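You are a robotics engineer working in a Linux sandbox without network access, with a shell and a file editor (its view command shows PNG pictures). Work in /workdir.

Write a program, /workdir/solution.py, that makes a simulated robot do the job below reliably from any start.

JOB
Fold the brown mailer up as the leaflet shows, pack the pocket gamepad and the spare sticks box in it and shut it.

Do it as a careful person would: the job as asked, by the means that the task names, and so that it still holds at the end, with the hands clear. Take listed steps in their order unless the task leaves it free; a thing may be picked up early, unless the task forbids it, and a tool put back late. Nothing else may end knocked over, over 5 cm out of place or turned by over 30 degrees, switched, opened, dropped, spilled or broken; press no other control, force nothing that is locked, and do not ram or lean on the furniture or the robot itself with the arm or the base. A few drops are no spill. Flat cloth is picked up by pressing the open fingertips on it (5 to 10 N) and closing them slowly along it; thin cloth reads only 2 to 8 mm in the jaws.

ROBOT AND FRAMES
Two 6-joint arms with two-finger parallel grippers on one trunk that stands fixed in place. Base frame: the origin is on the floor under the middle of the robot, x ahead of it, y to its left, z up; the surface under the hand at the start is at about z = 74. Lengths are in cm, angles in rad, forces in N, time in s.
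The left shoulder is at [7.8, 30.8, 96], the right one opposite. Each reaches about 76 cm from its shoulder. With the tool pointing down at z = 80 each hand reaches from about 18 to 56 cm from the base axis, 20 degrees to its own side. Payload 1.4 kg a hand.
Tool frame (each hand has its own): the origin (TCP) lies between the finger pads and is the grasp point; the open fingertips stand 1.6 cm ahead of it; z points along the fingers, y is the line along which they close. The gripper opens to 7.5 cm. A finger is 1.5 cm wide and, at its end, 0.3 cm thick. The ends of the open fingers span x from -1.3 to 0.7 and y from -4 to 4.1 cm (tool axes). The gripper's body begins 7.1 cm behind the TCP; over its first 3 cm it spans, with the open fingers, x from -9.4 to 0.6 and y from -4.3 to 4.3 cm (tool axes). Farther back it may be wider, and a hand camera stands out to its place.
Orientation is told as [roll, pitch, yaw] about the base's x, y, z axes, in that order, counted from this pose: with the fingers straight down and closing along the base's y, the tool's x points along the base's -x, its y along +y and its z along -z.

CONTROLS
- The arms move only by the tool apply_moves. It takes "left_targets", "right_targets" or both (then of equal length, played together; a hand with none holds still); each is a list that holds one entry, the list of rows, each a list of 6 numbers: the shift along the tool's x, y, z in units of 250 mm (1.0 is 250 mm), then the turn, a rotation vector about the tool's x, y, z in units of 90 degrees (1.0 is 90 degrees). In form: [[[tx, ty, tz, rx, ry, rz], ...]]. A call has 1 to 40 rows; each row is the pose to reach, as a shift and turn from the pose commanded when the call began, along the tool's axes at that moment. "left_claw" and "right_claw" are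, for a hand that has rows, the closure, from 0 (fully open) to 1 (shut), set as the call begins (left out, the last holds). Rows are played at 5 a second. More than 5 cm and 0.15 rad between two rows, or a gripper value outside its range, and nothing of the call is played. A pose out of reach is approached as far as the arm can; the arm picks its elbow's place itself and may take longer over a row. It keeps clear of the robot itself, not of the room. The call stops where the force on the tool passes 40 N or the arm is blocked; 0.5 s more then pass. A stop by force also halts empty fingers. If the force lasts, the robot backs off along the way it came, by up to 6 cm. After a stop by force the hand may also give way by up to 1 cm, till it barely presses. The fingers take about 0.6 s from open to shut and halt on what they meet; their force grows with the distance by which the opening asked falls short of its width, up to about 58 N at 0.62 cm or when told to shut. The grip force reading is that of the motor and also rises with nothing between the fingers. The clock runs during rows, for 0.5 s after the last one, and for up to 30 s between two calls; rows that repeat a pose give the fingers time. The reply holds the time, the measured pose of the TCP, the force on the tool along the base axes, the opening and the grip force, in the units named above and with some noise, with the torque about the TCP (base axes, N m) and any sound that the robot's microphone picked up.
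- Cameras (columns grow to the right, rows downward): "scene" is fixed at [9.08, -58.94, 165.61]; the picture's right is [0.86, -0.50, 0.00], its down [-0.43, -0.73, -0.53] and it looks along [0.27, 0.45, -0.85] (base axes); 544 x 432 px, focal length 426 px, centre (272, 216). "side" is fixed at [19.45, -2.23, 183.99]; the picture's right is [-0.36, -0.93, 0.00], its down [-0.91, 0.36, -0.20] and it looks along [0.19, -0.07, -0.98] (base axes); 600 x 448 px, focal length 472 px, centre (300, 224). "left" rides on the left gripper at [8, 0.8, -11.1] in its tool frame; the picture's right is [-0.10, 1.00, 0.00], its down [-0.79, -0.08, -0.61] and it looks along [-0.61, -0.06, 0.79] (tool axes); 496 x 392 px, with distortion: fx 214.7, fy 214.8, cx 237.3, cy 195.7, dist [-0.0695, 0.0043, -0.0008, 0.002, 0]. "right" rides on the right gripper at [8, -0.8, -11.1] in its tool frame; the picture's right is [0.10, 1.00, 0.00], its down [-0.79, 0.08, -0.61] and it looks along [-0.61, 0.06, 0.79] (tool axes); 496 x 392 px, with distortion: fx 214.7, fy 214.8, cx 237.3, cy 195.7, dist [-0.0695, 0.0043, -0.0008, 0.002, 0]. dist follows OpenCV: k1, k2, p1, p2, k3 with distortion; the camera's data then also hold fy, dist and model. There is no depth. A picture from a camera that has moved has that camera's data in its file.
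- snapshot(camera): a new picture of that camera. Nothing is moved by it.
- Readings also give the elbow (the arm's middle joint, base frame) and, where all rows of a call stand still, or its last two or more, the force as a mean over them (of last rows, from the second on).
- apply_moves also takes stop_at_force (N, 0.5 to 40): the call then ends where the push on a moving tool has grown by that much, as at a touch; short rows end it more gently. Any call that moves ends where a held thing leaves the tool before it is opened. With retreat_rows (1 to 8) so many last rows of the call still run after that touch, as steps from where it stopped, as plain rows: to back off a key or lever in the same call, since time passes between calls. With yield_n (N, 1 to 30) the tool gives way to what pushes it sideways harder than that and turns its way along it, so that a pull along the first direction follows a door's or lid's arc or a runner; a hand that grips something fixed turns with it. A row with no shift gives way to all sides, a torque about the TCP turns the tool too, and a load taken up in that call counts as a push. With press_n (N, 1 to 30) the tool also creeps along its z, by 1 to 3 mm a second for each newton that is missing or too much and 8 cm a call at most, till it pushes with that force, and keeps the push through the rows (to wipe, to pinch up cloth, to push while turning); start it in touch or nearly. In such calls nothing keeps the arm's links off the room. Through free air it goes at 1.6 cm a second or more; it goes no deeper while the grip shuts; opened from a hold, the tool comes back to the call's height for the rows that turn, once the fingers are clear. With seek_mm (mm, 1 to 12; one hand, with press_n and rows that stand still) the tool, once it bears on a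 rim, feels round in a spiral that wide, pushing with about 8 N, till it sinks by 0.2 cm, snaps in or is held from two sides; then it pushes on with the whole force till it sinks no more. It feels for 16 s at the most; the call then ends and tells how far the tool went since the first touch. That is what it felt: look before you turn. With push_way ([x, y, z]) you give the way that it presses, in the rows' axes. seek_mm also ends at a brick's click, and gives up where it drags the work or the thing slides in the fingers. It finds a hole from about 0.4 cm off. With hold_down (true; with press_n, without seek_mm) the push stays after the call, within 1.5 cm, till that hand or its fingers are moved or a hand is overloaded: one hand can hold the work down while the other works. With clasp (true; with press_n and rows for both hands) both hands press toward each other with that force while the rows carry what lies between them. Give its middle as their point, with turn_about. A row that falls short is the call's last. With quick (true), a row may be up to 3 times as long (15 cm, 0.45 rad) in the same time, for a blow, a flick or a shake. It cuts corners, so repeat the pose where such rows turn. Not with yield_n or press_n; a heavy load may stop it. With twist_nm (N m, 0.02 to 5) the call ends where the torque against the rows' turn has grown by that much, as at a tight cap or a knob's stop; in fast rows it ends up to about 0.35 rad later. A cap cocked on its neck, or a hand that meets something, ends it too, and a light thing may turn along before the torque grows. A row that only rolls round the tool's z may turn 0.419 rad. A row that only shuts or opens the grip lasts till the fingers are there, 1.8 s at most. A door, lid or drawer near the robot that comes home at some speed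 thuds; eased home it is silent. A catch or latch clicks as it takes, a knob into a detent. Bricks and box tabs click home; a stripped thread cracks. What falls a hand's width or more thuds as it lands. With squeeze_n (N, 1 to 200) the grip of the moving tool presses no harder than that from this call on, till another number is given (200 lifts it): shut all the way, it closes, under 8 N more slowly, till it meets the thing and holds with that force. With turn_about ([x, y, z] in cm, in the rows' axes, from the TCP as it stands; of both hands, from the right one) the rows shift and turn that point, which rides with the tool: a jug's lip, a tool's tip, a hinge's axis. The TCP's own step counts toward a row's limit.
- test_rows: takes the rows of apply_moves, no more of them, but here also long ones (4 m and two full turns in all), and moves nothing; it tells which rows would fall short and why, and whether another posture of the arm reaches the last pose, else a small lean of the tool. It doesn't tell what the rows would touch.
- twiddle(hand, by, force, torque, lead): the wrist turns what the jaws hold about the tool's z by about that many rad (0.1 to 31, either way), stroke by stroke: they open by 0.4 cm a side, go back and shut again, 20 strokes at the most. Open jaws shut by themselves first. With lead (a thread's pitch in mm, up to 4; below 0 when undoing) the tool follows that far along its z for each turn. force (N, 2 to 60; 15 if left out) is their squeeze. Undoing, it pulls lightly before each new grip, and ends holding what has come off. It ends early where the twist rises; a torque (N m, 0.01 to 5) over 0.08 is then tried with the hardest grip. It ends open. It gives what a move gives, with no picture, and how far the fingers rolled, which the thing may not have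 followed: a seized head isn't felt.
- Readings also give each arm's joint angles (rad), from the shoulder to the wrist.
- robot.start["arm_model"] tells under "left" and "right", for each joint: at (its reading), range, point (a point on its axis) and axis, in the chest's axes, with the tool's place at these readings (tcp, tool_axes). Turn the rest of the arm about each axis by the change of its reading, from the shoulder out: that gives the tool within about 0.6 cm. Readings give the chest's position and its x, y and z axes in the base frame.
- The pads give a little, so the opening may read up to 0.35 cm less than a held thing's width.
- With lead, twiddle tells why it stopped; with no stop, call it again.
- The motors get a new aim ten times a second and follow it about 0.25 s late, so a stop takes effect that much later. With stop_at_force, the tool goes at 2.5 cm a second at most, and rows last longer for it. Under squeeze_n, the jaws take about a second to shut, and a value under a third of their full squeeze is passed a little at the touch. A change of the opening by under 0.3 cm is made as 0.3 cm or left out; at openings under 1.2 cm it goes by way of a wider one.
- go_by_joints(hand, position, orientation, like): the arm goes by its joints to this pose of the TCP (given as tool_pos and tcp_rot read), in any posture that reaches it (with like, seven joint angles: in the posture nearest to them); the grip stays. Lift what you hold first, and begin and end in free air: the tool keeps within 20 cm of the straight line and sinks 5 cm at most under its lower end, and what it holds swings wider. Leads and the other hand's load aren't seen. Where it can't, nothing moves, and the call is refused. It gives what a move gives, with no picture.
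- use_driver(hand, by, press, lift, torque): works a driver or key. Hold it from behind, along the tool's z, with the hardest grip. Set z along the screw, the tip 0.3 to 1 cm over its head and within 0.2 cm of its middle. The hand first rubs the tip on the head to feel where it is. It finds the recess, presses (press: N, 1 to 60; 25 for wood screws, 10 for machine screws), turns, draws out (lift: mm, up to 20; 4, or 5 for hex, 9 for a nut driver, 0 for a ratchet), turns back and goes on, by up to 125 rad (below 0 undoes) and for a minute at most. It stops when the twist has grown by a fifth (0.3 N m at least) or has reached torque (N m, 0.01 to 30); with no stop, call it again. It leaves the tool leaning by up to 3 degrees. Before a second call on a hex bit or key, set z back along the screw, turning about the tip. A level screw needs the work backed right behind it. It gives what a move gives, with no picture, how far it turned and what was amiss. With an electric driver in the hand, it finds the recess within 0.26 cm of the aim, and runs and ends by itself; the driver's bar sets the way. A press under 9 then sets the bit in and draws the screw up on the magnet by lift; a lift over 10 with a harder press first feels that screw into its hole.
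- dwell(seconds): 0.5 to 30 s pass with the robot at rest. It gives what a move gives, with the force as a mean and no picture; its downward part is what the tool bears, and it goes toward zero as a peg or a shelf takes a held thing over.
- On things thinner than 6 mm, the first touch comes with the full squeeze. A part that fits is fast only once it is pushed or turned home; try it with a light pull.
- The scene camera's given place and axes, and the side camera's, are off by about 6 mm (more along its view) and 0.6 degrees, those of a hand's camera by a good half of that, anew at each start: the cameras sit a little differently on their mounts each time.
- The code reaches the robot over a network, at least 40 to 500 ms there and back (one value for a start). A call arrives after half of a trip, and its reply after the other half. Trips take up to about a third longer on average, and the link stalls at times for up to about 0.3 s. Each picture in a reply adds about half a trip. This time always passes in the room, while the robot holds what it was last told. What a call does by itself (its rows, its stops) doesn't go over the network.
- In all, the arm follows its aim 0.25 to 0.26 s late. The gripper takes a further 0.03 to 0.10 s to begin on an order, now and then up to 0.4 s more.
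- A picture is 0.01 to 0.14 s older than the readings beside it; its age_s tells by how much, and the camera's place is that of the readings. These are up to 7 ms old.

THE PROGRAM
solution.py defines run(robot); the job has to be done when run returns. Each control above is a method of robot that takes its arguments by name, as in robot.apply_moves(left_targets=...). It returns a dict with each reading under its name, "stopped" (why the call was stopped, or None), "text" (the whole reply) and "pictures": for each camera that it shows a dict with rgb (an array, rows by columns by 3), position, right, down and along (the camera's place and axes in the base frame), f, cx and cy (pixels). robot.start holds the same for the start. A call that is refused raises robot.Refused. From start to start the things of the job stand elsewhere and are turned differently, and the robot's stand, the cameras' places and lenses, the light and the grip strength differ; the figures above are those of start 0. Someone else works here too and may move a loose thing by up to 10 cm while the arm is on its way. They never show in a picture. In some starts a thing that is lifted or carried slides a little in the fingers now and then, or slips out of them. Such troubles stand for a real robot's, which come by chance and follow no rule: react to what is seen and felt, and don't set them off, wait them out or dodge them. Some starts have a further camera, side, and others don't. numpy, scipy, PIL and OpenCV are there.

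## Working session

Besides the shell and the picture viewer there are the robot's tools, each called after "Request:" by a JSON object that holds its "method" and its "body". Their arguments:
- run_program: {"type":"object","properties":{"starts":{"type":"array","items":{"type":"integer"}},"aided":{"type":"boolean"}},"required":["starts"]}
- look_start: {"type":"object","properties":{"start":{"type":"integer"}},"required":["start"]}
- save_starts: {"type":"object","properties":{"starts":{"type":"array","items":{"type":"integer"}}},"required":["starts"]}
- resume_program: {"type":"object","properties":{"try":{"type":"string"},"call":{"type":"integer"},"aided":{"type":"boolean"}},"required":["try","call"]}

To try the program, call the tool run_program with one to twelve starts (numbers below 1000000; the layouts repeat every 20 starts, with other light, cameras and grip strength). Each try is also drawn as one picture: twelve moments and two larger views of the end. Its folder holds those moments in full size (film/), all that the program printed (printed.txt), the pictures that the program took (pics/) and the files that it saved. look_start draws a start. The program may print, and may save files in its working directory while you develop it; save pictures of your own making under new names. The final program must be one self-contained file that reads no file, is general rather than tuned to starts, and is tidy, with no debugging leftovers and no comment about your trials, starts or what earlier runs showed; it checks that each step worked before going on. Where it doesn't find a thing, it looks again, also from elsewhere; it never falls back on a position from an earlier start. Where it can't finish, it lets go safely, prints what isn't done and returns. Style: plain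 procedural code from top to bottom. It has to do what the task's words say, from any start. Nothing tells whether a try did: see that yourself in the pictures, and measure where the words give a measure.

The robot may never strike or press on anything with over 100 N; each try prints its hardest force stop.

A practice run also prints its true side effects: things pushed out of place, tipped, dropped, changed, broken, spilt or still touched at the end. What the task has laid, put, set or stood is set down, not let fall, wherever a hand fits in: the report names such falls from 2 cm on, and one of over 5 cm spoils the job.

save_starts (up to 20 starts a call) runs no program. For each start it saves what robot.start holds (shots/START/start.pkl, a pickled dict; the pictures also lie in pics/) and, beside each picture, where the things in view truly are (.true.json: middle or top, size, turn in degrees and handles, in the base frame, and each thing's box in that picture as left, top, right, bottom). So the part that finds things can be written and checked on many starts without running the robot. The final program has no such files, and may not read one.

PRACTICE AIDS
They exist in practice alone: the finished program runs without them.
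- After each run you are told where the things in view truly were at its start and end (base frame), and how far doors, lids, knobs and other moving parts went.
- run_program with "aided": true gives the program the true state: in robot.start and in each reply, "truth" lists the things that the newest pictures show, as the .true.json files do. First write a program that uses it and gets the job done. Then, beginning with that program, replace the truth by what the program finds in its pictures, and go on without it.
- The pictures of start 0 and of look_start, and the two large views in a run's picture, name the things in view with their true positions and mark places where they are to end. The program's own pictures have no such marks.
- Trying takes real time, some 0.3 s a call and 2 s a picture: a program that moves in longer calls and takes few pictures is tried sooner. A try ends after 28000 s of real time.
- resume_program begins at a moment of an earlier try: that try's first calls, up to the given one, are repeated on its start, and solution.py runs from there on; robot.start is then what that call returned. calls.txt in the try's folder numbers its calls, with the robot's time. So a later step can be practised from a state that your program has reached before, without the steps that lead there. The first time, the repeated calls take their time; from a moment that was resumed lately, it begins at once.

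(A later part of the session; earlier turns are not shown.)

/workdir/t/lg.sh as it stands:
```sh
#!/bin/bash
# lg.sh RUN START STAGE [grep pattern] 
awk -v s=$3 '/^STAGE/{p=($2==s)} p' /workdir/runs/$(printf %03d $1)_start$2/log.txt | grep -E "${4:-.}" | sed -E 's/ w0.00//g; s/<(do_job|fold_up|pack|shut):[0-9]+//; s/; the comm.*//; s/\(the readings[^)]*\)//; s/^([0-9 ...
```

```bash
cd /workdir; for s in 330 414 540; do echo "== $s"; W=200 t/lg.sh 84 $s 7 | grep -v "travel\|let_go" | cut -c1-200; done
```

```text
== 330
STAGE 7 lift the front wall call 132
 TRY 1
134 press_on:788<crack:1082 | l(-6.4,4.8,1.0) off(-.3,-.2,-.1) F(0,-0,2) w7.49 
135 press_on:791<crack:1082 | l(-5.9,5.8,.2) off(.1,.8,.0) F(-2,-2,29) w7.45 
136 crack:1090 | l(-5.7,5.5,.4) off(.2,.5,.2) F(-6,0,28) w7.16 
137 crack:1095 front=43 | l(-5.0,5.6,.5) off(-.1,.6,.3) F(-3,-3,22) w6.53 
 LOOK [33, 34] share 0.99 box (37.5,5.1,.2) err (.10,-.02,.25) back=40/39 front=16/17
 TRY 2
146 press_on:788<crack:1082 | l(-6.1,4.9,1.1) off(0,-.1,.1) F(-1,0,2) w7.51 
147 press_on:791<crack:1082 | l(-6.2,5.5,.1) off(-.1,.5,-.1) F(-1,0,30) w7.49 
148 crack:1090 | l(-8.6,5.7,.4) off(.0,.0,.0) F(0,1,1) w6.82 stopped in row 4 (left hand): the force on the tool passed its limit at 40 N 
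 LOOK [35, 36] share 0.99 box (37.4,5.1,.2) err (.14,.04,.25) back=40/39 front=15/17
 TRY 3
159 press_on:788<crack:1082 | l(-6.2,4.5,1.0) off(-.2,-.5,0) F(0,0,1) w7.51 
160 press_on:791<crack:1082 | l(-6.1,5.8,.1) off(-.1,.8,-.1) F(-4,-1,30) w7.49 
161 crack:1089 | l(-6.0,5.7,.4) off(.1,.7,.2) F(3,-1,24) w7.49 
162 crack:1090 BOX(37.1,5.1,.0,.0) err(.3,.0,.2) | l(-6.0,5.5,.4) off(.0,.5,.3) F(-2,-2,24) w6.71 
163 crack:1095 BOX(37.6,5.2,1.0,.0) err(-.2,-.1,-.8) front=58 | l(-5.5,5.6,.4) off(-.2,.6,.2) F(-5,-3,22) w5.60 
 LOOK [37, 38] share 0.99 box (37.7,5.3,.6) err (.08,.13,.61) back=40/38 front=29/26
== 414
STAGE 7 lift the front wall call 120
 TRY 1
122 press_on:788<crack:1082 | r(-6.2,-5.1,1.0) off(-.1,-.1,0) F(0,0,2) w7.49 
123 press_on:791<crack:1082 | r(-6.1,-5.2,.0) off(-.1,-.2,-.2) F(-1,1,28) w7.49 
124 crack:1090 | r(-6.0,-4.9,.2) off(.0,.1,.1) F(-6,-1,28) w7.14 
125 crack:1095 BOX(37.8,-.3,-1.0,.0) err(-.2,-.1,.4) front=39 | r(-5.0,-5.0,.4) off(.1,0,.2) F(-8,1,22) w6.43 
 LOOK [31, 32] share 0.98 box (38.2,-.2,0) err (-.01,-.02,-.04) back=40/39 front=16/15
 TRY 2
134 press_on:788<crack:1082 | r(-6.1,-5.2,1.0) off(-.1,-.2,-.1) F(-1,-1,1) w7.49 
135 press_on:791<crack:1082 | r(-6.2,-5.0,.2) off(-.1,.0,0) F(-1,2,29) w7.49 
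136 crack:1090 | r(-8.4,-5.1,.2) off(.0,.0,.0) F(1,0,0) w6.98 stopped in row 3 (right hand): the force on the tool passed its limit at 40 N 
 LOOK [33, 34] share 0.99 box (38.1,-.3,0) err (.03,-.08,-.04) back=40/39 front=15/15
 TRY 3
147 press_on:788<crack:1082 | r(-6.2,-5.1,.9) off(-.2,-.1,-.2) F(2,2,0) w7.46 
148 press_on:791<crack:1082 | r(-6.2,-5.4,.1) off(-.2,-.4,-.1) F(-2,2,29) w7.46 
149 crack:1089 | r(-6.1,-5.4,.2) off(0,-.4,.0) F(2,0,24) w7.46 
150 crack:1090 | r(-6.0,-5.2,.3) off(-.1,-.2,.1) F(-4,0,22) w6.66 
151 crack:1095 BOX(37.8,-.7,-1.0,2.0) err(.3,.4,1.0) front=37 | r(-8.9,-5.5,2.0) off(.0,.0,.0) F(2,1,1) w5.79 stopped in row 17 (right hand): the force on the tool passed its limit at 40 N 
 LOOK [35, 36] share 0.98 box (38.1,-.4,-.6) err (-.07,-.01,.39) back=40/39 front=18/16
 TRY 4
162 press_on:788<crack:1082 | r(-6.4,-5.2,.9) off(-.4,-.2,-.2) F(-1,-2,2) w7.26 
163 press_on:791<crack:1082 | r(-6.3,-5.7,0) off(-.3,-.7,-.2) F(-1,0,29) w7.26 
164 crack:1089 | r(-6.1,-5.5,.2) off(-.1,-.5,.1) F(4,3,24) w7.26 
165 crack:1090 | r(-6.0,-5.3,.3) off(.0,-.3,.2) F(-2,-1,23) w6.43 
166 crack:1095 front=56 | r(-5.8,-5.4,.4) off(-.2,-.4,.2) F(-5,4,21) w5.73 
 LOOK [37, 38] share 0.99 box (38.1,-.5,-.4) err (.13,.03,.57) back=40/38 front=24/24
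== 540
STAGE 7 lift the front wall call 131
 TRY 1
133 press_on:788<crack:1082 | r(-6.4,-4.8,1.0) off(-.4,.2,-.1) F(1,-1,1) w7.50 
134 press_on:791<crack:1082 | r(-6.3,-5.5,-.3) off(-.3,-.5,-.5) F(-1,1,27) w7.50 
135 crack:1089 | r(-6.2,-5.3,.1) off(-.2,-.3,-.1) F(6,3,24) w7.47 
136 crack:1090 | r(-6.1,-5.2,.1) off(-.2,-.2,-.1) F(-2,1,23) w7.26 
137 crack:1095 front=42 | r(-5.7,-5.8,.1) off(-.3,-.8,-.2) F(-4,3,20) w5.92 
 LOOK [33, 34] share 0.99 box (37.8,-5.2,.1) err (.08,-.10,.11) back=40/38 front=15/17
 TRY 2
146 press_on:788<crack:1082 | r(-6.3,-5.1,1.0) off(-.2,-.1,-.1) F(0,0,2) w7.50 
147 press_on:791<crack:1082 | r(-6.3,-4.7,-.1) off(-.2,.3,-.3) F(0,3,26) w7.50 
148 crack:1089 | r(-6.2,-4.7,.0) off(-.2,.3,-.1) F(5,4,24) w7.48 
149 crack:1090 | r(-6.1,-4.7,.1) off(-.2,.3,-.1) F(-2,3,22) w6.75 
150 crack:1095 front=19 | r(-8.7,-5.0,.3) off(.0,.0,.0) F(0,0,1) w6.12 stopped in row 7 (right hand): the force on the tool passed its limit at 40 N 
 LOOK [35, 36] share 0.99 box (37.8,-5.3,.3) err (-.02,-.16,.29) back=40/38 front=18/19
 TRY 3
161 press_on:788<crack:1082 | r(-6.0,-4.9,1.0) off(0,.1,-.1) F(0,1,2) w7.50 
162 press_on:791<crack:1082 | r(-6.6,-5.1,-.1) off(-.6,-.1,-.3) F(0,3,28) w7.50 
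163 crack:1089 | r(-6.6,-4.9,.0) off(-.6,.1,-.1) F(7,5,24) w7.47 
164 crack:1090 | r(-6.3,-5.0,.1) off(-.3,.0,-.1) F(-2,2,22) w6.68 
165 crack:1095 front=24 | r(-8.8,-5.3,.5) off(.0,.0,.0) F(0,1,1) w5.73 stopped in row 9 (right hand): the force on the tool passed its limit at 40 N 
 LOOK [37, 38] share 0.99 box (37.6,-5.3,.3) err (.09,-.06,.29) back=40/38 front=18/18
 TRY 4
176 press_on:788<crack:1082 | r(-6.5,-4.9,.9) off(-.5,.1,-.2) F(1,1,2) w7.50 
177 press_on:791<crack:1082 | r(-6.4,-5.3,-.2) off(-.4,-.3,-.4) F(-1,2,28) w7.50 
178 crack:1089 | r(-6.4,-5.0,.1) off(-.4,0,-.1) F(7,4,23) w7.44 
179 crack:1090 BOX(37.3,-5.2,.0,.0) err(.3,-.1,.3) | r(-6.2,-5.0,.1) off(-.2,0,-.0) F(-1,3,22) w6.92 
180 crack:1095 front=61 | r(-5.7,-5.6,.1) off(.0,-.6,-.2) F(-4,4,17) w5.61 
 LOOK [39, 40] share 0.99 box (37.5,-5.5,.3) err (.13,-.15,.29) back=39/38 front=28/28
```

```bash
cd /workdir; W=190 t/lg.sh 84 561 15
```

```text
STAGE 15 pack the gamepad call 333
 MOUTH gamepad (.0,.0) true (12.4,30.6,.8,106.8,.0)
 TRY 1
 LIE gamepad [56, 57] None true (12.4,30.6,.8,106.8,.0)
 MOUTH gamepad (.0,.0) true (12.4,30.6,.8,106.8,.0)
 THING gamepad [56, 57] near=False floor=0.0 -> None true (50.9,26.1,74.8,-74.0,.0)
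334 travel:783<locate:865 | l(9.6,25.1,15.0) off(0,-.0,0) F(-8,1,-3) w7.50 r(9.4,-25.8,14.9) off(.0,.0,-.1) F(-6,0,-1) w3.02 
 THING gamepad [58, 59] near=False floor=0.0 -> (50.9,26.0,106.6) true (50.9,26.1,74.8,-74.0,.0)
338 travel:783<take:935 | r(-1.8,-22.0,15.1) off(-.1,0,.1) F(4,0,1) w3.02 
339 take:938<put_in:1017 | l(12.3,30.5,4.4) off(-.1,.0,0) F(0,0,3) w7.50 
 THING gamepad [60] near=True floor=0.0 -> (50.9,26.3,106.3) true (50.9,26.1,74.8,-74.0,.0)
342 take:948<put_in:1017 | l(12.3,30.8,.4) off(-.1,0,-.1) F(-3,1,2) w7.50 
343 take:951<put_in:1017 | l(12.2,30.7,.2) off(-.2,-.1,-.2) F(-2,0,2) w4.98 
344 take:959<put_in:1017 | l(12.2,30.7,1.5) off(-.2,-.1,-.5) F(3,-1,-3) w4.98 
345 put_in:1021 | l(12.4,30.7,2.4) off(.0,.0,.0) F(3,-1,0) w3.01 stopped in row 1 (left hand): the held thing left the tool
346 let_go:808<withdraw:1438 | l(12.2,30.8,2.4) off(-.1,.0,.0) F(0,-1,-1) w4.54 
347 let_go:809<withdraw:1438 | l(12.2,30.7,9.3) off(-.3,-.1,-.1) F(-1,0,-2) w4.54 
348 travel:783<withdraw:1439 | l(-1.4,23.0,15.1) off(-.1,.0,.1) F(4,-1,1) w4.54 
351 travel:783<look:849 | l(-1.4,23.0,15.1) off(0,.0,.1) F(-1,1,0) w4.54 r(-1.9,-22.2,15.1) off(-.2,-.1,.1) F(0,1,1) w3.02 
 LOOK [61, 62] share 0.98 box (38.2,-4.5,-.8) err (.21,-.11,.19) lid=0/1
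 MOUTH gamepad (.0,.0) true (12.2,30.7,.8,106.8,.0)
 TRY 2
 LIE gamepad [61, 62] None true (12.2,30.7,.8,106.8,.0)
 MOUTH gamepad (.0,.0) true (12.2,30.7,.8,106.8,.0)
 THING gamepad [61, 62] near=False floor=0.0 -> (51.1,26.1,107.5) true (50.8,26.0,74.8,-74.0,.0)
355 travel:783<take:935 | r(-2.0,-22.0,14.9) off(-.3,.1,-.1) F(-4,0,-1) w3.02 
356 take:938<put_in:1017 | l(12.4,30.7,4.5) off(-.1,-.1,.1) F(-3,0,2) w7.46 
 THING gamepad [63] near=True floor=0.0 -> (50.8,26.1,106.6) true (50.8,26.0,74.8,-74.0,.0)
359 take:948<put_in:1017 | l(11.8,31.1,.1) off(-.3,.3,-.4) F(-5,0,1) w7.46 
360 take:951<put_in:1017 | l(11.9,31.1,.0) off(-.2,.3,-.4) F(0,0,2) w4.98 
361 take:959<put_in:1017 GAM(50.7,26.0,75.8,-74.0,.0) | l(11.8,31.1,1.1) off(-.3,.3,-.8) F(0,-0,-3) w4.98 
362 put_in:1021 GAM(37.7,-4.0,83.4,-91.0,13.0) | l(-.4,.9,8.6) off(.0,.2,-.3) F(-3,5,-1) w4.98 
363 set_down:967<put_in:1023 GAM(38.9,-4.3,77.6,-91.0,13.0) | l(.8,.7,2.8) off(-.1,0,.0) F(0,-1,1) w4.98 
364 set_down:969<put_in:1023 GAM(38.9,-3.9,75.7,-91.0,12.0) | l(.8,1.0,.9) off(-.4,.3,-.4) F(2,-5,2) w4.98 
365 set_down:973<put_in:1023 GAM(39.2,-4.0,75.1,-91.0,.0) | l(1.1,.9,1.1) off(-.1,.2,-.2) F(-1,0,-2) w5.58 
366 set_down:974<put_in:1023 | l(-.8,.7,10.1) off(0,.0,0) F(-2,5,-3) w5.58 
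367 travel:783<look:849 | l(-1.4,23.1,14.9) off(-.1,.1,-.1) F(-1,-1,2) w5.58 r(-1.9,-22.0,15.0) off(-.2,0,-.0) F(-1,0,0) w3.02 
 LOOK [64, 65] share 0.98 box (38.1,-4.4,-.4) err (.18,-.05,.55) lid=0/1
 MOUTH gamepad (68.2,.0) true (1.1,.5,1.1,89.4,.0)
```

View /workdir/runs/084_start561/film.png

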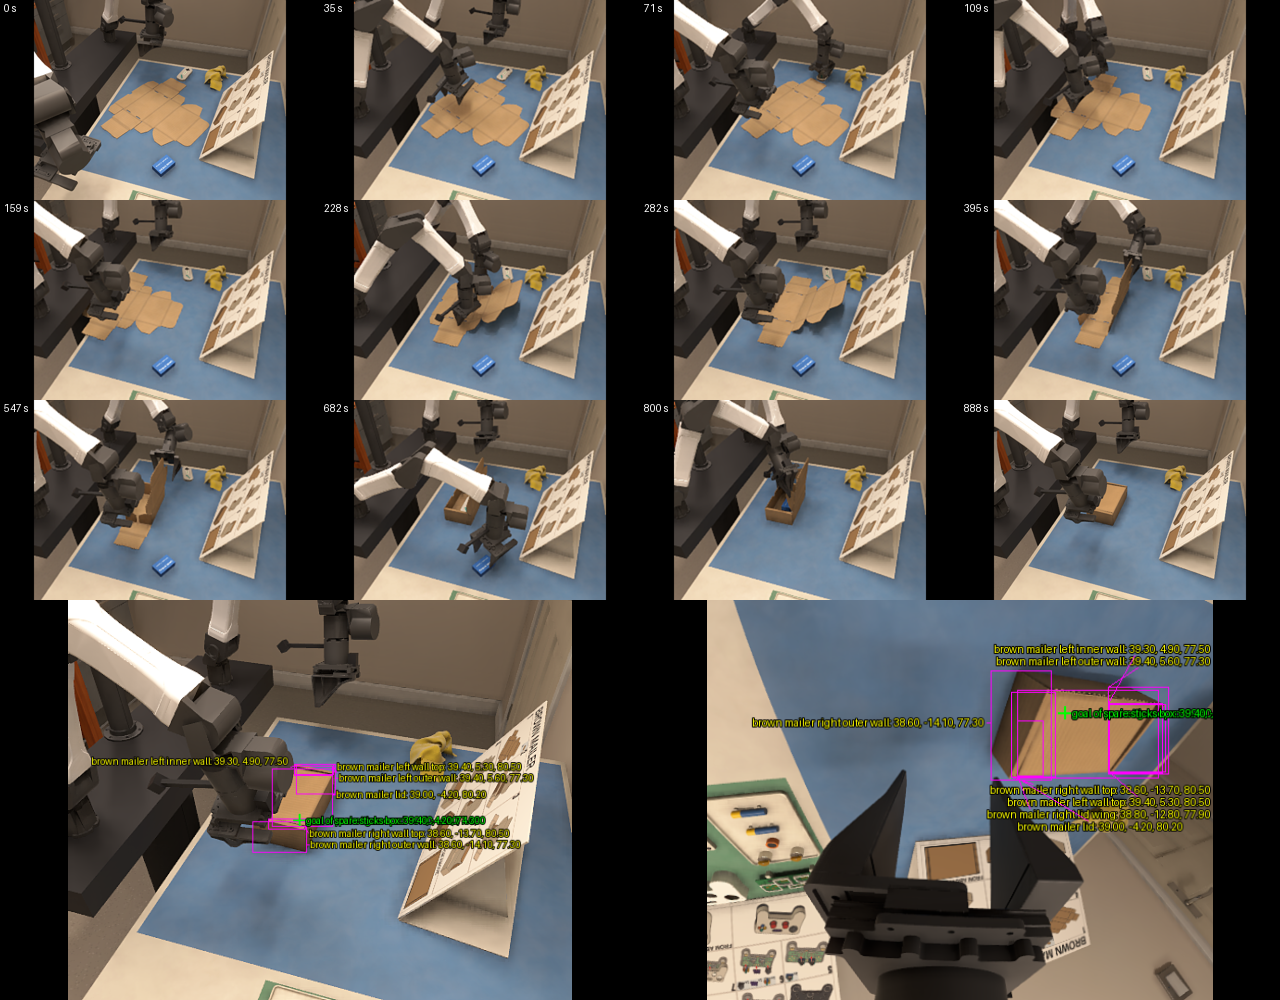

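Request:
{"method": "run_program", "body": {"starts": [602,623,644,665,686,707,728,749,770,791,812,833], "aided": true}}

```text
start 602: the program ran to its end; ended at 831 s after 499 calls; force stops 1, the hardest at 40 N; side effects: none; picture: runs/085_start602/film.png
truly, at the start (base frame, cm): brown mailer middle [27.3, 9.7, 74.1], turned -103.0 degrees; pocket gamepad middle [41.6, 34.6, 74.8], turned 82.0 degrees; brown mailer inside top [27.6, 9.6, 74.3], turned -103.0 degrees; spare sticks box middle [40.7, -21.1, 75.0], turned -69.0 degrees; brown mailer right outer wall middle [24.4, -3.0, 74.1], turned to -0.0 degrees (shut 90.0, open 0.0); brown mailer right wall top middle [23.7, -6.4, 74.1], turned to 0.0 degrees (shut 90.0, open 0.0); brown mailer right inner wall middle [22.9, -9.7, 74.1], turned to 0.0 degrees (shut 90.0, open 0.0); brown mailer right back ear middle [33.1, -3.9, 74.1], turned to 0.0 degrees (shut 90.0, open 0.0); brown mailer right front ear middle [16.2, -0.1, 74.1], turned to -0.0 degrees (shut 90.0, open 0.0); brown mailer left outer wall middle [30.1, 22.4, 74.1], turned to -0.0 degrees (shut 90.0, open 0.0); brown mailer left wall top middle [30.8, 25.8, 74.1], turned to 0.0 degrees (shut 90.0, open 0.0); brown mailer right lid wing middle [41.9, -4.8, 74.1], turned to 0.0 degrees (shut 90.0, open 0.0); brown mailer left inner wall middle [31.6, 29.1, 74.1], turned to 0.0 degrees (shut 90.0, open 0.0); brown mailer left back ear middle [38.3, 19.5, 74.1], turned to 0.0 degrees (shut 90.0, open 0.0); brown mailer back wall middle [35.9, 7.8, 74.1], turned to -0.0 degrees (shut 90.0, open 0.0); brown mailer left front ear middle [21.4, 23.3, 74.1], turned to -0.0 degrees (shut 90.0, open 0.0)
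truly, at the end (base frame, cm): brown mailer middle [40.2, 1.6, 74.1], turned -87.0 degrees; pocket gamepad middle [41.0, 2.1, 75.1], turned 95.0 degrees; spare sticks box middle [41.0, 0.9, 76.9], turned -87.0 degrees; brown mailer left wall top middle [39.6, 11.1, 80.5], turned to 79.6 degrees (shut 90.0, open 0.0); brown mailer right wall top middle [40.8, -7.9, 80.5], turned to 82.8 degrees (shut 90.0, open 0.0); brown mailer left outer wall middle [39.6, 11.4, 77.3], turned to 89.6 degrees (shut 90.0, open 0.0); brown mailer left front ear middle [36.4, 10.9, 77.2], turned to 89.5 degrees (shut 90.0, open 0.0); brown mailer left inner wall middle [39.7, 10.7, 77.5], turned to 99.6 degrees (shut 90.0, open 0.0); brown mailer left lid wing middle [39.8, 10.0, 77.9], turned to 97.5 degrees (shut 90.0, open 0.0); brown mailer left back ear middle [42.7, 11.2, 77.1], turned to 89.5 degrees (shut 90.0, open 0.0); brown mailer right outer wall middle [40.8, -8.3, 77.3], turned to 89.6 degrees (shut 90.0, open 0.0); brown mailer right front ear middle [37.6, -8.1, 77.2], turned to 89.5 degrees (shut 90.0, open 0.0); brown mailer right inner wall middle [40.8, -7.6, 77.4], turned to 96.5 degrees (shut 90.0, open 0.0); brown mailer right lid wing middle [40.8, -7.0, 77.9], turned to 92.0 degrees (shut 90.0, open 0.0); battery cell middle [41.3, -39.4, 74.9], turned -90.0 degrees; battery cell middle [45.3, -39.4, 74.9], turned -90.0 degrees
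truly, parts that move: brown mailer right outer wall turns from 90 (shut) to 0 (open) degrees: -0 at the start, -0.1 to 90.5 on the way, 89.6 at the end; brown mailer right wall top turns from 90 (shut) to 0 (open) degrees: 0 at the start, -0.9 to 100.1 on the way, 82.8 at the end; brown mailer right inner wall turns from 90 (shut) to 0 (open) degrees: 0 at the start, 0 to 108.4 on the way, 96.5 at the end; brown mailer right back ear turns from 90 (shut) to 0 (open) degrees: 0 at the start, -6.4 to 158.4 on the way, 89.5 at the end; brown mailer right front ear turns from 90 (shut) to 0 (open) degrees: -0 at the start, -24.8 to 150.2 on the way, 89.5 at the end; brown mailer left outer wall turns from 90 (shut) to 0 (open) degrees: -0 at the start, -0 to 90.5 on the way, 89.6 at the end; brown mailer left wall top turns from 90 (shut) to 0 (open) degrees: 0 at the start, 0 to 91.4 on the way, 79.6 at the end; brown mailer right lid wing turns from 90 (shut) to 0 (open) degrees: 0 at the start, -2.4 to 169 on the way, 92 at the end
move the gamepad out of the way: stopped in row 1 (left hand): the held thing left the tool; the commanded pose is now the measured one; trying again
stage 4 re-placed
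stage 6 bring the mailer within reach took 2
lift the front wall: stopped in row 19 (left hand): the force on the tool passed its limit at 40 N (the readings are from after the stop); the commanded pose is now the measured one; trying again
stage 7 lift the front wall took 3
stage 18 fold the lid's left wing took 2
The mailer is folded, packed and shut.

start 623: the program ran to its end; ended at 796 s after 438 calls; force stops 0; side effects: none; picture: runs/085_start623/film.png
truly, at the start (base frame, cm): brown mailer middle [32.8, -2.6, 74.1], turned -99.0 degrees; pocket gamepad middle [52.0, 27.9, 74.8], turned 0.0 degrees; brown mailer inside top [33.2, -2.6, 74.3], turned -99.0 degrees; spare sticks box middle [52.6, -31.1, 75.0], turned -73.0 degrees; battery cell middle [51.3, -49.4, 74.9], turned -90.0 degrees; brown mailer right inner wall middle [29.6, -22.2, 74.1], turned to 0.0 degrees (shut 90.0, open 0.0); brown mailer left inner wall middle [36.0, 17.1, 74.1], turned to 0.0 degrees (shut 90.0, open 0.0); battery cell middle [55.3, -49.4, 74.9], turned -90.0 degrees; brown mailer right wall top middle [30.1, -18.8, 74.1], turned to 0.0 degrees (shut 90.0, open 0.0); brown mailer left wall top middle [35.4, 13.7, 74.1], turned to 0.0 degrees (shut 90.0, open 0.0); inner parts tray middle [56.5, -49.4, 74.4], turned -90.0 degrees; speaker middle [58.7, -49.4, 74.9], turned -90.0 degrees; brown mailer left front ear middle [26.2, 10.7, 74.1], turned to -0.0 degrees (shut 90.0, open 0.0); lower shell middle [53.1, -67.0, 75.8], turned -90.0 degrees; brown mailer right outer wall middle [30.7, -15.4, 74.1], turned to -0.0 degrees (shut 90.0, open 0.0); brown mailer left outer wall middle [34.9, 10.3, 74.1], turned to -0.0 degrees (shut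 90.0, open 0.0)
truly, at the end (base frame, cm): brown mailer middle [39.5, -2.7, 74.1], turned -87.0 degrees; pocket gamepad middle [40.7, -2.4, 75.1], turned -87.0 degrees; brown mailer inside top [39.9, -2.7, 74.3], turned -87.0 degrees; spare sticks box middle [40.7, -4.0, 77.0], turned -88.0 degrees; brown mailer left wall top middle [39.0, 6.8, 80.5], turned to 81.0 degrees (shut 90.0, open 0.0); brown mailer right wall top middle [40.0, -12.2, 80.5], turned to 81.4 degrees (shut 90.0, open 0.0); brown mailer left outer wall middle [39.0, 7.1, 77.3], turned to 89.6 degrees (shut 90.0, open 0.0); brown mailer left front ear middle [35.8, 6.6, 77.2], turned to 89.5 degrees (shut 90.0, open 0.0); brown mailer left inner wall middle [39.0, 6.4, 77.5], turned to 98.2 degrees (shut 90.0, open 0.0); brown mailer left lid wing middle [39.2, 5.9, 77.9], turned to 91.6 degrees (shut 90.0, open 0.0); brown mailer right outer wall middle [40.0, -12.5, 77.3], turned to 89.6 degrees (shut 90.0, open 0.0); brown mailer left back ear middle [42.1, 7.0, 77.1], turned to 89.5 degrees (shut 90.0, open 0.0); brown mailer right inner wall middle [40.0, -11.8, 77.5], turned to 97.9 degrees (shut 90.0, open 0.0); brown mailer right front ear middle [36.8, -12.4, 77.2], turned to 89.5 degrees (shut 90.0, open 0.0); brown mailer right lid wing middle [40.1, -11.3, 77.9], turned to 92.0 degrees (shut 90.0, open 0.0); brown mailer right back ear middle [43.1, -12.0, 77.1], turned to 89.5 degrees (shut 90.0, open 0.0)
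truly, parts that move: brown mailer right inner wall turns from 90 (shut) to 0 (open) degrees: 0 at the start, 0 to 109.8 on the way, 97.9 at the end; brown mailer left inner wall turns from 90 (shut) to 0 (open) degrees: 0 at the start, -0.1 to 110.5 on the way, 98.2 at the end; brown mailer right wall top turns from 90 (shut) to 0 (open) degrees: 0 at the start, 0 to 98.7 on the way, 81.4 at the end; brown mailer left wall top turns from 90 (shut) to 0 (open) degrees: 0 at the start, -0.8 to 96.8 on the way, 81 at the end; brown mailer left front ear turns from 90 (shut) to 0 (open) degrees: -0 at the start, -29.1 to 148 on the way, 89.5 at the end; brown mailer right outer wall turns from 90 (shut) to 0 (open) degrees: -0 at the start, -0 to 90.4 on the way, 89.6 at the end; brown mailer left outer wall turns from 90 (shut) to 0 (open) degrees: -0 at the start, -0 to 90.5 on the way, 89.6 at the end; brown mailer left back ear turns from 90 (shut) to 0 (open) degrees: 0 at the start, -6.5 to 157.3 on the way, 89.5 at the end
stage 3 bring the mailer within reach took 2
stage 6 bring the mailer within reach took 2
stage 7 lift the front wall took 2
The mailer is folded, packed and shut.

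start 644: the program ran to its end; ended at 985 s after 480 calls; force stops 1, the hardest at 40 N; side effects: none; picture: runs/085_start644/film.png
truly, at the start (base frame, cm): brown mailer middle [36.5, 8.2, 74.1], turned -95.0 degrees; pocket gamepad middle [54.1, 38.7, 74.8], turned 122.0 degrees; brown mailer inside top [36.9, 8.1, 74.3], turned -95.0 degrees; spare sticks box middle [49.8, -18.0, 75.0], turned -78.0 degrees; brown mailer right front ear middle [26.9, -3.0, 74.1], turned to -0.0 degrees (shut 90.0, open 0.0); brown mailer right outer wall middle [35.4, -4.8, 74.1], turned to -0.0 degrees (shut 90.0, open 0.0); brown mailer right wall top middle [35.1, -8.2, 74.1], turned to 0.0 degrees (shut 90.0, open 0.0); brown mailer right inner wall middle [34.8, -11.7, 74.1], turned to 0.0 degrees (shut 90.0, open 0.0); brown mailer front wall middle [27.8, 8.9, 74.1], turned to 0.0 degrees (shut 90.0, open 0.0); brown mailer right back ear middle [44.1, -4.5, 74.1], turned to 0.0 degrees (shut 90.0, open 0.0); brown mailer back wall middle [45.3, 7.4, 74.1], turned to -0.0 degrees (shut 90.0, open 0.0); brown mailer left front ear middle [29.0, 20.9, 74.1], turned to -0.0 degrees (shut 90.0, open 0.0); brown mailer right lid wing middle [53.0, -4.3, 74.1], turned to 0.0 degrees (shut 90.0, open 0.0); brown mailer left outer wall middle [37.7, 21.1, 74.1], turned to -0.0 degrees (shut 90.0, open 0.0); brown mailer lid middle [53.9, 6.7, 74.1], turned to -0.0 degrees (shut 90.0, open 0.0); brown mailer left inner wall middle [38.3, 28.0, 74.1], turned to 0.0 degrees (shut 90.0, open 0.0)
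truly, at the end (base frame, cm): brown mailer middle [39.6, 2.9, 74.1], turned -87.0 degrees; pocket gamepad middle [41.0, 3.7, 75.1], turned 95.0 degrees; brown mailer inside top [40.0, 2.9, 74.3], turned -87.0 degrees; spare sticks box middle [40.7, 2.2, 77.0], turned -89.0 degrees; brown mailer left wall top middle [39.1, 12.4, 80.5], turned to 90.0 degrees (shut 90.0, open 0.0); brown mailer right wall top middle [40.2, -6.6, 80.5], turned to 81.5 degrees (shut 90.0, open 0.0); brown mailer left outer wall middle [39.1, 12.7, 77.3], turned to 89.6 degrees (shut 90.0, open 0.0); brown mailer right outer wall middle [40.2, -6.9, 77.3], turned to 89.6 degrees (shut 90.0, open 0.0); brown mailer left front ear middle [35.9, 12.2, 77.2], turned to 89.5 degrees (shut 90.0, open 0.0); brown mailer left inner wall middle [39.1, 12.0, 77.4], turned to 89.3 degrees (shut 90.0, open 0.0); brown mailer right front ear middle [37.0, -6.8, 77.2], turned to 89.5 degrees (shut 90.0, open 0.0); brown mailer left lid wing middle [39.2, 11.5, 77.9], turned to 93.1 degrees (shut 90.0, open 0.0); brown mailer right inner wall middle [40.2, -6.2, 77.5], turned to 97.8 degrees (shut 90.0, open 0.0); brown mailer right lid wing middle [40.2, -5.7, 77.9], turned to 93.1 degrees (shut 90.0, open 0.0); brown mailer left back ear middle [42.2, 12.6, 77.1], turned to 89.5 degrees (shut 90.0, open 0.0); brown mailer right back ear middle [43.3, -6.4, 77.1], turned to 89.5 degrees (shut 90.0, open 0.0)
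truly, parts that move: brown mailer right front ear turns from 90 (shut) to 0 (open) degrees: -0 at the start, -27.9 to 150.2 on the way, 89.5 at the end; brown mailer right outer wall turns from 90 (shut) to 0 (open) degrees: -0 at the start, -0.1 to 90.4 on the way, 89.6 at the end; brown mailer right wall top turns from 90 (shut) to 0 (open) degrees: 0 at the start, -0.9 to 99 on the way, 81.5 at the end; brown mailer right inner wall turns from 90 (shut) to 0 (open) degrees: 0 at the start, -0.1 to 105 on the way, 97.8 at the end; brown mailer front wall turns from 90 (shut) to 0 (open) degrees: 0 at the start, 0 to 147.3 on the way, 89.2 at the end; brown mailer right back ear turns from 90 (shut) to 0 (open) degrees: 0 at the start, -6.5 to 156 on the way, 89.5 at the end; brown mailer back wall turns from 90 (shut) to 0 (open) degrees: -0 at the start, -0 to 93.9 on the way, 91.1 at the end; brown mailer left front ear turns from 90 (shut) to 0 (open) degrees: -0 at the start, -27.9 to 148.5 on the way, 89.5 at the end
stage 3 bring the mailer within reach took 2
stage 6 bring the mailer within reach took 2
lift the front wall: stopped in row 13 (left hand): the force on the tool passed its limit at 40 N (the readings are from after the stop); the commanded pose is now the measured one; trying again
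stage 7 lift the front wall took 3
stage 12 latch the left side wall took 2
The mailer is folded, packed and shut.

start 665: the program ran to its end; ended at 825 s after 433 calls; force stops 0; side effects: none; picture: runs/085_start665/film.png
truly, at the start (base frame, cm): brown mailer middle [34.6, -3.9, 74.1], turned -81.0 degrees; pocket gamepad middle [52.9, 24.1, 74.8], turned 139.0 degrees; brown mailer inside top [35.0, -3.8, 74.3], turned -81.0 degrees; spare sticks box middle [51.3, -30.2, 75.0], turned -90.0 degrees; battery cell middle [51.3, -49.4, 74.9], turned -90.0 degrees; lower shell middle [53.0, -67.0, 75.8], turned -90.0 degrees; battery cell middle [55.3, -49.4, 74.9], turned -90.0 degrees; inner parts tray middle [56.5, -49.4, 74.4], turned -90.0 degrees; speaker middle [58.7, -49.4, 74.9], turned -90.0 degrees; brown mailer left inner wall middle [31.7, 15.8, 74.1], turned to 0.0 degrees (shut 90.0, open 0.0); rumble motor middle [62.1, -52.0, 75.4], turned -90.0 degrees; brown mailer left wall top middle [32.2, 12.4, 74.1], turned to 0.0 degrees (shut 90.0, open 0.0); rumble motor middle [62.1, -46.8, 75.4], turned -90.0 degrees; direction pad middle [51.7, -81.9, 75.4], turned -90.0 degrees; brown mailer right inner wall middle [37.6, -23.6, 74.1], turned to 0.0 degrees (shut 90.0, open 0.0); brown mailer left outer wall middle [32.7, 9.0, 74.1], turned to -0.0 degrees (shut 90.0, open 0.0)
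truly, at the end (base frame, cm): brown mailer middle [38.5, -2.3, 74.1], turned -88.0 degrees; pocket gamepad middle [39.6, -1.5, 75.1], turned 95.0 degrees; brown mailer inside top [38.9, -2.2, 74.3], turned -88.0 degrees; spare sticks box middle [39.6, -3.2, 77.0], turned -86.0 degrees; brown mailer left wall top middle [38.0, 7.2, 80.5], turned to 81.8 degrees (shut 90.0, open 0.0); brown mailer right wall top middle [38.9, -11.8, 80.5], turned to 81.5 degrees (shut 90.0, open 0.0); brown mailer left outer wall middle [38.0, 7.6, 77.3], turned to 89.6 degrees (shut 90.0, open 0.0); brown mailer right outer wall middle [38.9, -12.1, 77.3], turned to 89.6 degrees (shut 90.0, open 0.0); brown mailer left front ear middle [34.9, 7.1, 77.2], turned to 89.5 degrees (shut 90.0, open 0.0); brown mailer left inner wall middle [38.1, 6.9, 77.4], turned to 97.5 degrees (shut 90.0, open 0.0); brown mailer left lid wing middle [38.2, 6.3, 77.9], turned to 92.4 degrees (shut 90.0, open 0.0); brown mailer right inner wall middle [38.8, -11.4, 77.5], turned to 97.8 degrees (shut 90.0, open 0.0); brown mailer right front ear middle [35.7, -11.9, 77.2], turned to 89.5 degrees (shut 90.0, open 0.0); brown mailer right lid wing middle [38.9, -10.9, 77.9], turned to 90.7 degrees (shut 90.0, open 0.0); brown mailer right back ear middle [41.9, -11.6, 77.1], turned to 89.5 degrees (shut 90.0, open 0.0); brown mailer left back ear middle [41.1, 7.4, 77.1], turned to 89.5 degrees (shut 90.0, open 0.0)
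truly, parts that move: brown mailer left inner wall turns from 90 (shut) to 0 (open) degrees: 0 at the start, 0 to 110.6 on the way, 97.5 at the end; brown mailer left wall top turns from 90 (shut) to 0 (open) degrees: 0 at the start, -0.8 to 99.3 on the way, 81.8 at the end; brown mailer right inner wall turns from 90 (shut) to 0 (open) degrees: 0 at the start, 0 to 111.3 on the way, 97.8 at the end; brown mailer left outer wall turns from 90 (shut) to 0 (open) degrees: -0 at the start, -0 to 90.5 on the way, 89.6 at the end; brown mailer left front ear turns from 90 (shut) to 0 (open) degrees: -0 at the start, -39.7 to 148.1 on the way, 89.5 at the end; brown mailer left back ear turns from 90 (shut) to 0 (open) degrees: 0 at the start, -6.6 to 154.1 on the way, 89.5 at the end; brown mailer left lid wing turns from 90 (shut) to 0 (open) degrees: 0 at the start, -0.9 to 168.3 on the way, 92.4 at the end; brown mailer front wall turns from 90 (shut) to 0 (open) degrees: 0 at the start, 0 to 150.1 on the way, 89.3 at the end
stage 3 bring the mailer within reach took 2
stage 7 lift the front wall took 2
The mailer is folded, packed and shut.

start 686: the program ran to its end; ended at 909 s after 439 calls; force stops 0; side effects: none; picture: runs/085_start686/film.png
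truly, at the start (base frame, cm): brown mailer middle [35.6, -0.5, 74.1], turned -103.0 degrees; pocket gamepad middle [49.4, 23.7, 74.8], turned -87.0 degrees; brown mailer inside top [36.0, -0.6, 74.3], turned -103.0 degrees; spare sticks box middle [54.7, -34.4, 75.0], turned -104.0 degrees; battery cell middle [51.3, -49.4, 74.9], turned -90.0 degrees; battery cell middle [55.3, -49.4, 74.9], turned -90.0 degrees; lower shell middle [53.0, -67.0, 75.8], turned -90.0 degrees; inner parts tray middle [56.5, -49.4, 74.4], turned -90.0 degrees; speaker middle [58.7, -49.4, 74.9], turned -90.0 degrees; rumble motor middle [62.1, -52.0, 75.4], turned -90.0 degrees; rumble motor middle [62.1, -46.8, 75.4], turned -90.0 degrees; direction pad middle [51.7, -81.9, 75.4], turned -90.0 degrees; brown mailer left inner wall middle [40.0, 18.9, 74.1], turned to 0.0 degrees (shut 90.0, open 0.0); brown mailer right inner wall middle [31.1, -19.9, 74.1], turned to 0.0 degrees (shut 90.0, open 0.0); brown mailer left wall top middle [39.2, 15.6, 74.1], turned to 0.0 degrees (shut 90.0, open 0.0); brown mailer left front ear middle [29.8, 13.2, 74.1], turned to -0.0 degrees (shut 90.0, open 0.0)
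truly, at the end (base frame, cm): brown mailer middle [38.9, -3.5, 74.1], turned -89.0 degrees; pocket gamepad middle [40.3, -3.1, 75.1], turned -87.0 degrees; brown mailer inside top [39.3, -3.5, 74.3], turned -89.0 degrees; spare sticks box middle [40.4, -3.9, 77.0], turned -88.0 degrees; brown mailer right wall top middle [39.1, -13.0, 80.5], turned to 81.5 degrees (shut 90.0, open 0.0); brown mailer left wall top middle [38.8, 6.0, 80.5], turned to 83.0 degrees (shut 90.0, open 0.0); brown mailer right outer wall middle [39.1, -13.3, 77.3], turned to 89.6 degrees (shut 90.0, open 0.0); brown mailer right inner wall middle [39.1, -12.6, 77.5], turned to 97.8 degrees (shut 90.0, open 0.0); brown mailer right lid wing middle [39.2, -12.1, 77.9], turned to 92.2 degrees (shut 90.0, open 0.0); brown mailer right front ear middle [35.9, -13.0, 77.2], turned to 89.5 degrees (shut 90.0, open 0.0); brown mailer left outer wall middle [38.8, 6.4, 77.3], turned to 89.6 degrees (shut 90.0, open 0.0); brown mailer right back ear middle [42.2, -12.9, 77.1], turned to 89.5 degrees (shut 90.0, open 0.0); brown mailer left front ear middle [35.6, 6.0, 77.2], turned to 89.5 degrees (shut 90.0, open 0.0); brown mailer left inner wall middle [38.8, 5.7, 77.4], turned to 96.3 degrees (shut 90.0, open 0.0); brown mailer left lid wing middle [38.9, 5.1, 77.9], turned to 93.2 degrees (shut 90.0, open 0.0); brown mailer left back ear middle [41.9, 6.1, 77.1], turned to 89.5 degrees (shut 90.0, open 0.0)
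truly, parts that move: brown mailer left inner wall turns from 90 (shut) to 0 (open) degrees: 0 at the start, -0.1 to 109.3 on the way, 96.3 at the end; brown mailer right inner wall turns from 90 (shut) to 0 (open) degrees: 0 at the start, 0 to 108.5 on the way, 97.8 at the end; brown mailer left wall top turns from 90 (shut) to 0 (open) degrees: 0 at the start, -0.8 to 98 on the way, 83 at the end; brown mailer left front ear turns from 90 (shut) to 0 (open) degrees: -0 at the start, -28.5 to 149.5 on the way, 89.5 at the end; brown mailer left outer wall turns from 90 (shut) to 0 (open) degrees: -0 at the start, -0 to 90.5 on the way, 89.6 at the end; brown mailer front wall turns from 90 (shut) to 0 (open) degrees: 0 at the start, 0 to 147.4 on the way, 89.3 at the end; brown mailer left back ear turns from 90 (shut) to 0 (open) degrees: 0 at the start, -6.4 to 159.9 on the way, 89.5 at the end; brown mailer back wall turns from 90 (shut) to 0 (open) degrees: -0 at the start, -0 to 94.2 on the way, 91 at the end
stage 3 bring the mailer within reach took 2
stage 6 bring the mailer within reach took 2
stage 7 lift the front wall took 2
stage 11 fold the left ears in took 2
The mailer is folded, packed and shut.

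start 707: the program ran to its end; ended at 910 s after 447 calls; force stops 0; side effects: none; picture: runs/085_start707/film.png
truly, at the start (base frame, cm): brown mailer middle [24.5, 4.5, 74.1], turned -96.0 degrees; pocket gamepad middle [39.0, 28.8, 74.8], turned -94.0 degrees; brown mailer inside top [24.9, 4.5, 74.3], turned -96.0 degrees; spare sticks box middle [42.5, -26.8, 75.0], turned -122.0 degrees; brown mailer left back ear middle [34.4, 15.5, 74.1], turned to 0.0 degrees (shut 90.0, open 0.0); brown mailer left lid wing middle [43.1, 13.5, 74.1], turned to 0.0 degrees (shut 90.0, open 0.0); brown mailer left outer wall middle [26.0, 17.5, 74.1], turned to -0.0 degrees (shut 90.0, open 0.0); brown mailer left wall top middle [26.3, 20.9, 74.1], turned to 0.0 degrees (shut 90.0, open 0.0); brown mailer left inner wall middle [26.7, 24.3, 74.1], turned to 0.0 degrees (shut 90.0, open 0.0); brown mailer back wall middle [33.2, 3.5, 74.1], turned to -0.0 degrees (shut 90.0, open 0.0); brown mailer right outer wall middle [23.0, -8.4, 74.1], turned to -0.0 degrees (shut 90.0, open 0.0); brown mailer right back ear middle [31.7, -8.4, 74.1], turned to 0.0 degrees (shut 90.0, open 0.0); brown mailer right wall top middle [22.6, -11.8, 74.1], turned to 0.0 degrees (shut 90.0, open 0.0); brown mailer lid middle [41.8, 2.6, 74.1], turned to -0.0 degrees (shut 90.0, open 0.0); brown mailer right inner wall middle [22.2, -15.2, 74.1], turned to 0.0 degrees (shut 90.0, open 0.0); brown mailer right front ear middle [14.5, -6.4, 74.1], turned to -0.0 degrees (shut 90.0, open 0.0)
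truly, at the end (base frame, cm): brown mailer middle [37.8, -0.6, 74.1], turned -89.0 degrees; pocket gamepad middle [39.5, 0.1, 75.1], turned -89.0 degrees; spare sticks box middle [39.1, -1.4, 77.0], turned -91.0 degrees; brown mailer left wall top middle [37.7, 8.9, 80.5], turned to 81.1 degrees (shut 90.0, open 0.0); brown mailer right wall top middle [37.9, -10.1, 80.5], turned to 80.9 degrees (shut 90.0, open 0.0); brown mailer left outer wall middle [37.7, 9.2, 77.3], turned to 89.6 degrees (shut 90.0, open 0.0); brown mailer left inner wall middle [37.7, 8.5, 77.5], turned to 98.2 degrees (shut 90.0, open 0.0); brown mailer left front ear middle [34.5, 8.9, 77.2], turned to 89.5 degrees (shut 90.0, open 0.0); brown mailer left lid wing middle [37.8, 8.0, 77.9], turned to 91.8 degrees (shut 90.0, open 0.0); brown mailer right outer wall middle [37.9, -10.5, 77.3], turned to 89.6 degrees (shut 90.0, open 0.0); brown mailer left back ear middle [40.8, 8.9, 77.1], turned to 89.5 degrees (shut 90.0, open 0.0); brown mailer right inner wall middle [37.9, -9.7, 77.5], turned to 98.4 degrees (shut 90.0, open 0.0); brown mailer right lid wing middle [37.9, -9.2, 77.9], turned to 92.8 degrees (shut 90.0, open 0.0); brown mailer right front ear middle [34.7, -10.1, 77.2], turned to 89.5 degrees (shut 90.0, open 0.0); brown mailer right back ear middle [40.9, -10.1, 77.1], turned to 89.5 degrees (shut 90.0, open 0.0); brown mailer lid middle [37.8, -0.6, 80.2], turned to 91.2 degrees (shut 90.0, open 0.0)
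truly, parts that move: brown mailer left back ear turns from 90 (shut) to 0 (open) degrees: 0 at the start, -6.6 to 156.2 on the way, 89.5 at the end; brown mailer left lid wing turns from 90 (shut) to 0 (open) degrees: 0 at the start, -0.6 to 166.6 on the way, 91.8 at the end; brown mailer left outer wall turns from 90 (shut) to 0 (open) degrees: -0 at the start, -0 to 90.5 on the way, 89.6 at the end; brown mailer left wall top turns from 90 (shut) to 0 (open) degrees: 0 at the start, -0.9 to 97.9 on the way, 81.1 at the end; brown mailer left inner wall turns from 90 (shut) to 0 (open) degrees: 0 at the start, -0.1 to 112.7 on the way, 98.2 at the end; brown mailer back wall turns from 90 (shut) to 0 (open) degrees: -0 at the start, -0 to 94.1 on the way, 91.2 at the end; brown mailer right outer wall turns from 90 (shut) to 0 (open) degrees: -0 at the start, -0 to 90.4 on the way, 89.6 at the end; brown mailer right back ear turns from 90 (shut) to 0 (open) degrees: 0 at the start, -6.6 to 152.5 on the way, 89.5 at the end
stage 6 bring the mailer within reach took 2
stage 7 lift the front wall took 2
The mailer is folded, packed and shut.

start 728: the program ran to its end; ended at 904 s after 459 calls; force stops 0; side effects: none; picture: runs/085_start728/film.png
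truly, at the start (base frame, cm): brown mailer middle [30.5, -8.3, 74.1], turned -78.0 degrees; pocket gamepad middle [45.3, 20.2, 74.8], turned 141.0 degrees; brown mailer inside top [30.9, -8.3, 74.3], turned -78.0 degrees; spare sticks box middle [45.1, -37.2, 75.0], turned -70.0 degrees; battery cell middle [46.3, -54.4, 74.9], turned -90.0 degrees; brown mailer right inner wall middle [34.8, -27.8, 74.1], turned to 0.0 degrees (shut 90.0, open 0.0); brown mailer left inner wall middle [26.2, 11.1, 74.1], turned to 0.0 degrees (shut 90.0, open 0.0); battery cell middle [50.3, -54.4, 74.9], turned -90.0 degrees; brown mailer right wall top middle [34.0, -24.4, 74.1], turned to 0.0 degrees (shut 90.0, open 0.0); brown mailer right front ear middle [24.6, -21.9, 74.1], turned to -0.0 degrees (shut 90.0, open 0.0); inner parts tray middle [51.5, -54.4, 74.4], turned -90.0 degrees; brown mailer left wall top middle [27.0, 7.8, 74.1], turned to 0.0 degrees (shut 90.0, open 0.0); speaker middle [53.7, -54.4, 74.9], turned -90.0 degrees; brown mailer right outer wall middle [33.3, -21.0, 74.1], turned to -0.0 degrees (shut 90.0, open 0.0); duster middle [60.5, 20.7, 76.1], its own corners [[57.4, 17.1, 74.1], [64.0, 11.8, 74.1], [55.4, 15.6, 74.1], [67.3, 24.4, 74.1]], 18% lying open; lower shell middle [48.0, -72.0, 75.8], turned -90.0 degrees
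truly, at the end (base frame, cm): brown mailer middle [39.4, -7.8, 74.1], turned -88.0 degrees; pocket gamepad middle [40.9, -7.5, 75.1], turned 94.0 degrees; brown mailer inside top [39.8, -7.8, 74.3], turned -88.0 degrees; spare sticks box middle [40.4, -8.5, 77.0], turned -87.0 degrees; brown mailer right wall top middle [39.8, -17.3, 80.5], turned to 81.2 degrees (shut 90.0, open 0.0); brown mailer left wall top middle [39.0, 1.7, 80.5], turned to 84.0 degrees (shut 90.0, open 0.0); brown mailer left outer wall middle [39.0, 2.1, 77.3], turned to 89.6 degrees (shut 90.0, open 0.0); brown mailer right outer wall middle [39.8, -17.6, 77.3], turned to 89.6 degrees (shut 90.0, open 0.0); brown mailer left front ear middle [35.8, 1.6, 77.2], turned to 89.5 degrees (shut 90.0, open 0.0); brown mailer right inner wall middle [39.8, -16.9, 77.5], turned to 98.1 degrees (shut 90.0, open 0.0); brown mailer left inner wall middle [39.0, 1.4, 77.4], turned to 95.3 degrees (shut 90.0, open 0.0); brown mailer right front ear middle [36.6, -17.4, 77.2], turned to 89.5 degrees (shut 90.0, open 0.0); brown mailer left lid wing middle [39.1, 0.9, 77.9], turned to 91.6 degrees (shut 90.0, open 0.0); brown mailer right lid wing middle [39.8, -16.4, 77.9], turned to 92.7 degrees (shut 90.0, open 0.0); brown mailer right back ear middle [42.9, -17.1, 77.1], turned to 89.5 degrees (shut 90.0, open 0.0); brown mailer left back ear middle [42.1, 1.9, 77.1], turned to 89.5 degrees (shut 90.0, open 0.0)
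truly, parts that move: brown mailer right inner wall turns from 90 (shut) to 0 (open) degrees: 0 at the start, 0 to 107.8 on the way, 98.1 at the end; brown mailer left inner wall turns from 90 (shut) to 0 (open) degrees: 0 at the start, 0 to 112.5 on the way, 95.3 at the end; brown mailer right wall top turns from 90 (shut) to 0 (open) degrees: 0 at the start, 0 to 99.7 on the way, 81.2 at the end; brown mailer right front ear turns from 90 (shut) to 0 (open) degrees: -0 at the start, -28.8 to 150.5 on the way, 89.5 at the end; brown mailer left wall top turns from 90 (shut) to 0 (open) degrees: 0 at the start, -0.8 to 97.9 on the way, 84 at the end; brown mailer right outer wall turns from 90 (shut) to 0 (open) degrees: -0 at the start, -0 to 90.5 on the way, 89.6 at the end; brown mailer left outer wall turns from 90 (shut) to 0 (open) degrees: -0 at the start, -0 to 90.4 on the way, 89.6 at the end; brown mailer left back ear turns from 90 (shut) to 0 (open) degrees: 0 at the start, -5.9 to 154.4 on the way, 89.5 at the end
stage 3 bring the mailer within reach took 2
stage 6 bring the mailer within reach took 2
stage 7 lift the front wall took 3
The mailer is folded, packed and shut.

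start 749: the program ran to its end; ended at 828 s after 447 calls; force stops 0; side effects: none; picture: runs/085_start749/film.png
truly, at the start (base frame, cm): brown mailer middle [33.0, -2.5, 74.1], turned -67.0 degrees; pocket gamepad middle [54.3, 24.2, 74.8], turned 72.0 degrees; brown mailer inside top [33.3, -2.4, 74.3], turned -67.0 degrees; spare sticks box middle [53.6, -34.3, 75.0], turned -108.0 degrees; brown mailer right front ear middle [29.6, -16.9, 74.1], turned to -0.0 degrees (shut 90.0, open 0.0); brown mailer right outer wall middle [38.0, -14.5, 74.1], turned to -0.0 degrees (shut 90.0, open 0.0); brown mailer right wall top middle [39.3, -17.7, 74.1], turned to 0.0 degrees (shut 90.0, open 0.0); brown mailer front wall middle [24.9, -5.9, 74.1], turned to 0.0 degrees (shut 90.0, open 0.0); brown mailer right inner wall middle [40.7, -20.9, 74.1], turned to 0.0 degrees (shut 90.0, open 0.0); brown mailer right back ear middle [45.6, -10.2, 74.1], turned to 0.0 degrees (shut 90.0, open 0.0); brown mailer back wall middle [41.1, 0.9, 74.1], turned to -0.0 degrees (shut 90.0, open 0.0); brown mailer left front ear middle [20.3, 5.2, 74.1], turned to -0.0 degrees (shut 90.0, open 0.0); brown mailer left inner wall middle [25.2, 15.8, 74.1], turned to 0.0 degrees (shut 90.0, open 0.0); brown mailer left outer wall middle [27.9, 9.5, 74.1], turned to -0.0 degrees (shut 90.0, open 0.0); brown mailer right lid wing middle [53.3, -5.9, 74.1], turned to 0.0 degrees (shut 90.0, open 0.0); brown mailer lid middle [49.0, 4.2, 74.1], turned to -0.0 degrees (shut 90.0, open 0.0)
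truly, at the end (base frame, cm): brown mailer middle [38.3, -3.9, 74.1], turned -88.0 degrees; pocket gamepad middle [39.3, -3.4, 75.1], turned 93.0 degrees; brown mailer inside top [38.7, -3.9, 74.3], turned -88.0 degrees; spare sticks box middle [39.4, -4.6, 76.9], turned -88.0 degrees; brown mailer left wall top middle [38.0, 5.6, 80.5], turned to 81.9 degrees (shut 90.0, open 0.0); brown mailer right wall top middle [38.6, -13.4, 80.5], turned to 80.9 degrees (shut 90.0, open 0.0); brown mailer left outer wall middle [38.0, 5.9, 77.3], turned to 89.6 degrees (shut 90.0, open 0.0); brown mailer left front ear middle [34.8, 5.5, 77.2], turned to 89.5 degrees (shut 90.0, open 0.0); brown mailer right outer wall middle [38.7, -13.8, 77.3], turned to 89.6 degrees (shut 90.0, open 0.0); brown mailer left inner wall middle [38.0, 5.2, 77.4], turned to 97.4 degrees (shut 90.0, open 0.0); brown mailer left lid wing middle [38.1, 4.7, 77.9], turned to 92.1 degrees (shut 90.0, open 0.0); brown mailer right front ear middle [35.5, -13.5, 77.2], turned to 89.5 degrees (shut 90.0, open 0.0); brown mailer right inner wall middle [38.6, -13.0, 77.5], turned to 98.3 degrees (shut 90.0, open 0.0); brown mailer left back ear middle [41.1, 5.7, 77.1], turned to 89.5 degrees (shut 90.0, open 0.0); brown mailer right lid wing middle [38.7, -12.5, 77.9], turned to 91.5 degrees (shut 90.0, open 0.0); brown mailer right back ear middle [41.7, -13.3, 77.1], turned to 89.5 degrees (shut 90.0, open 0.0)
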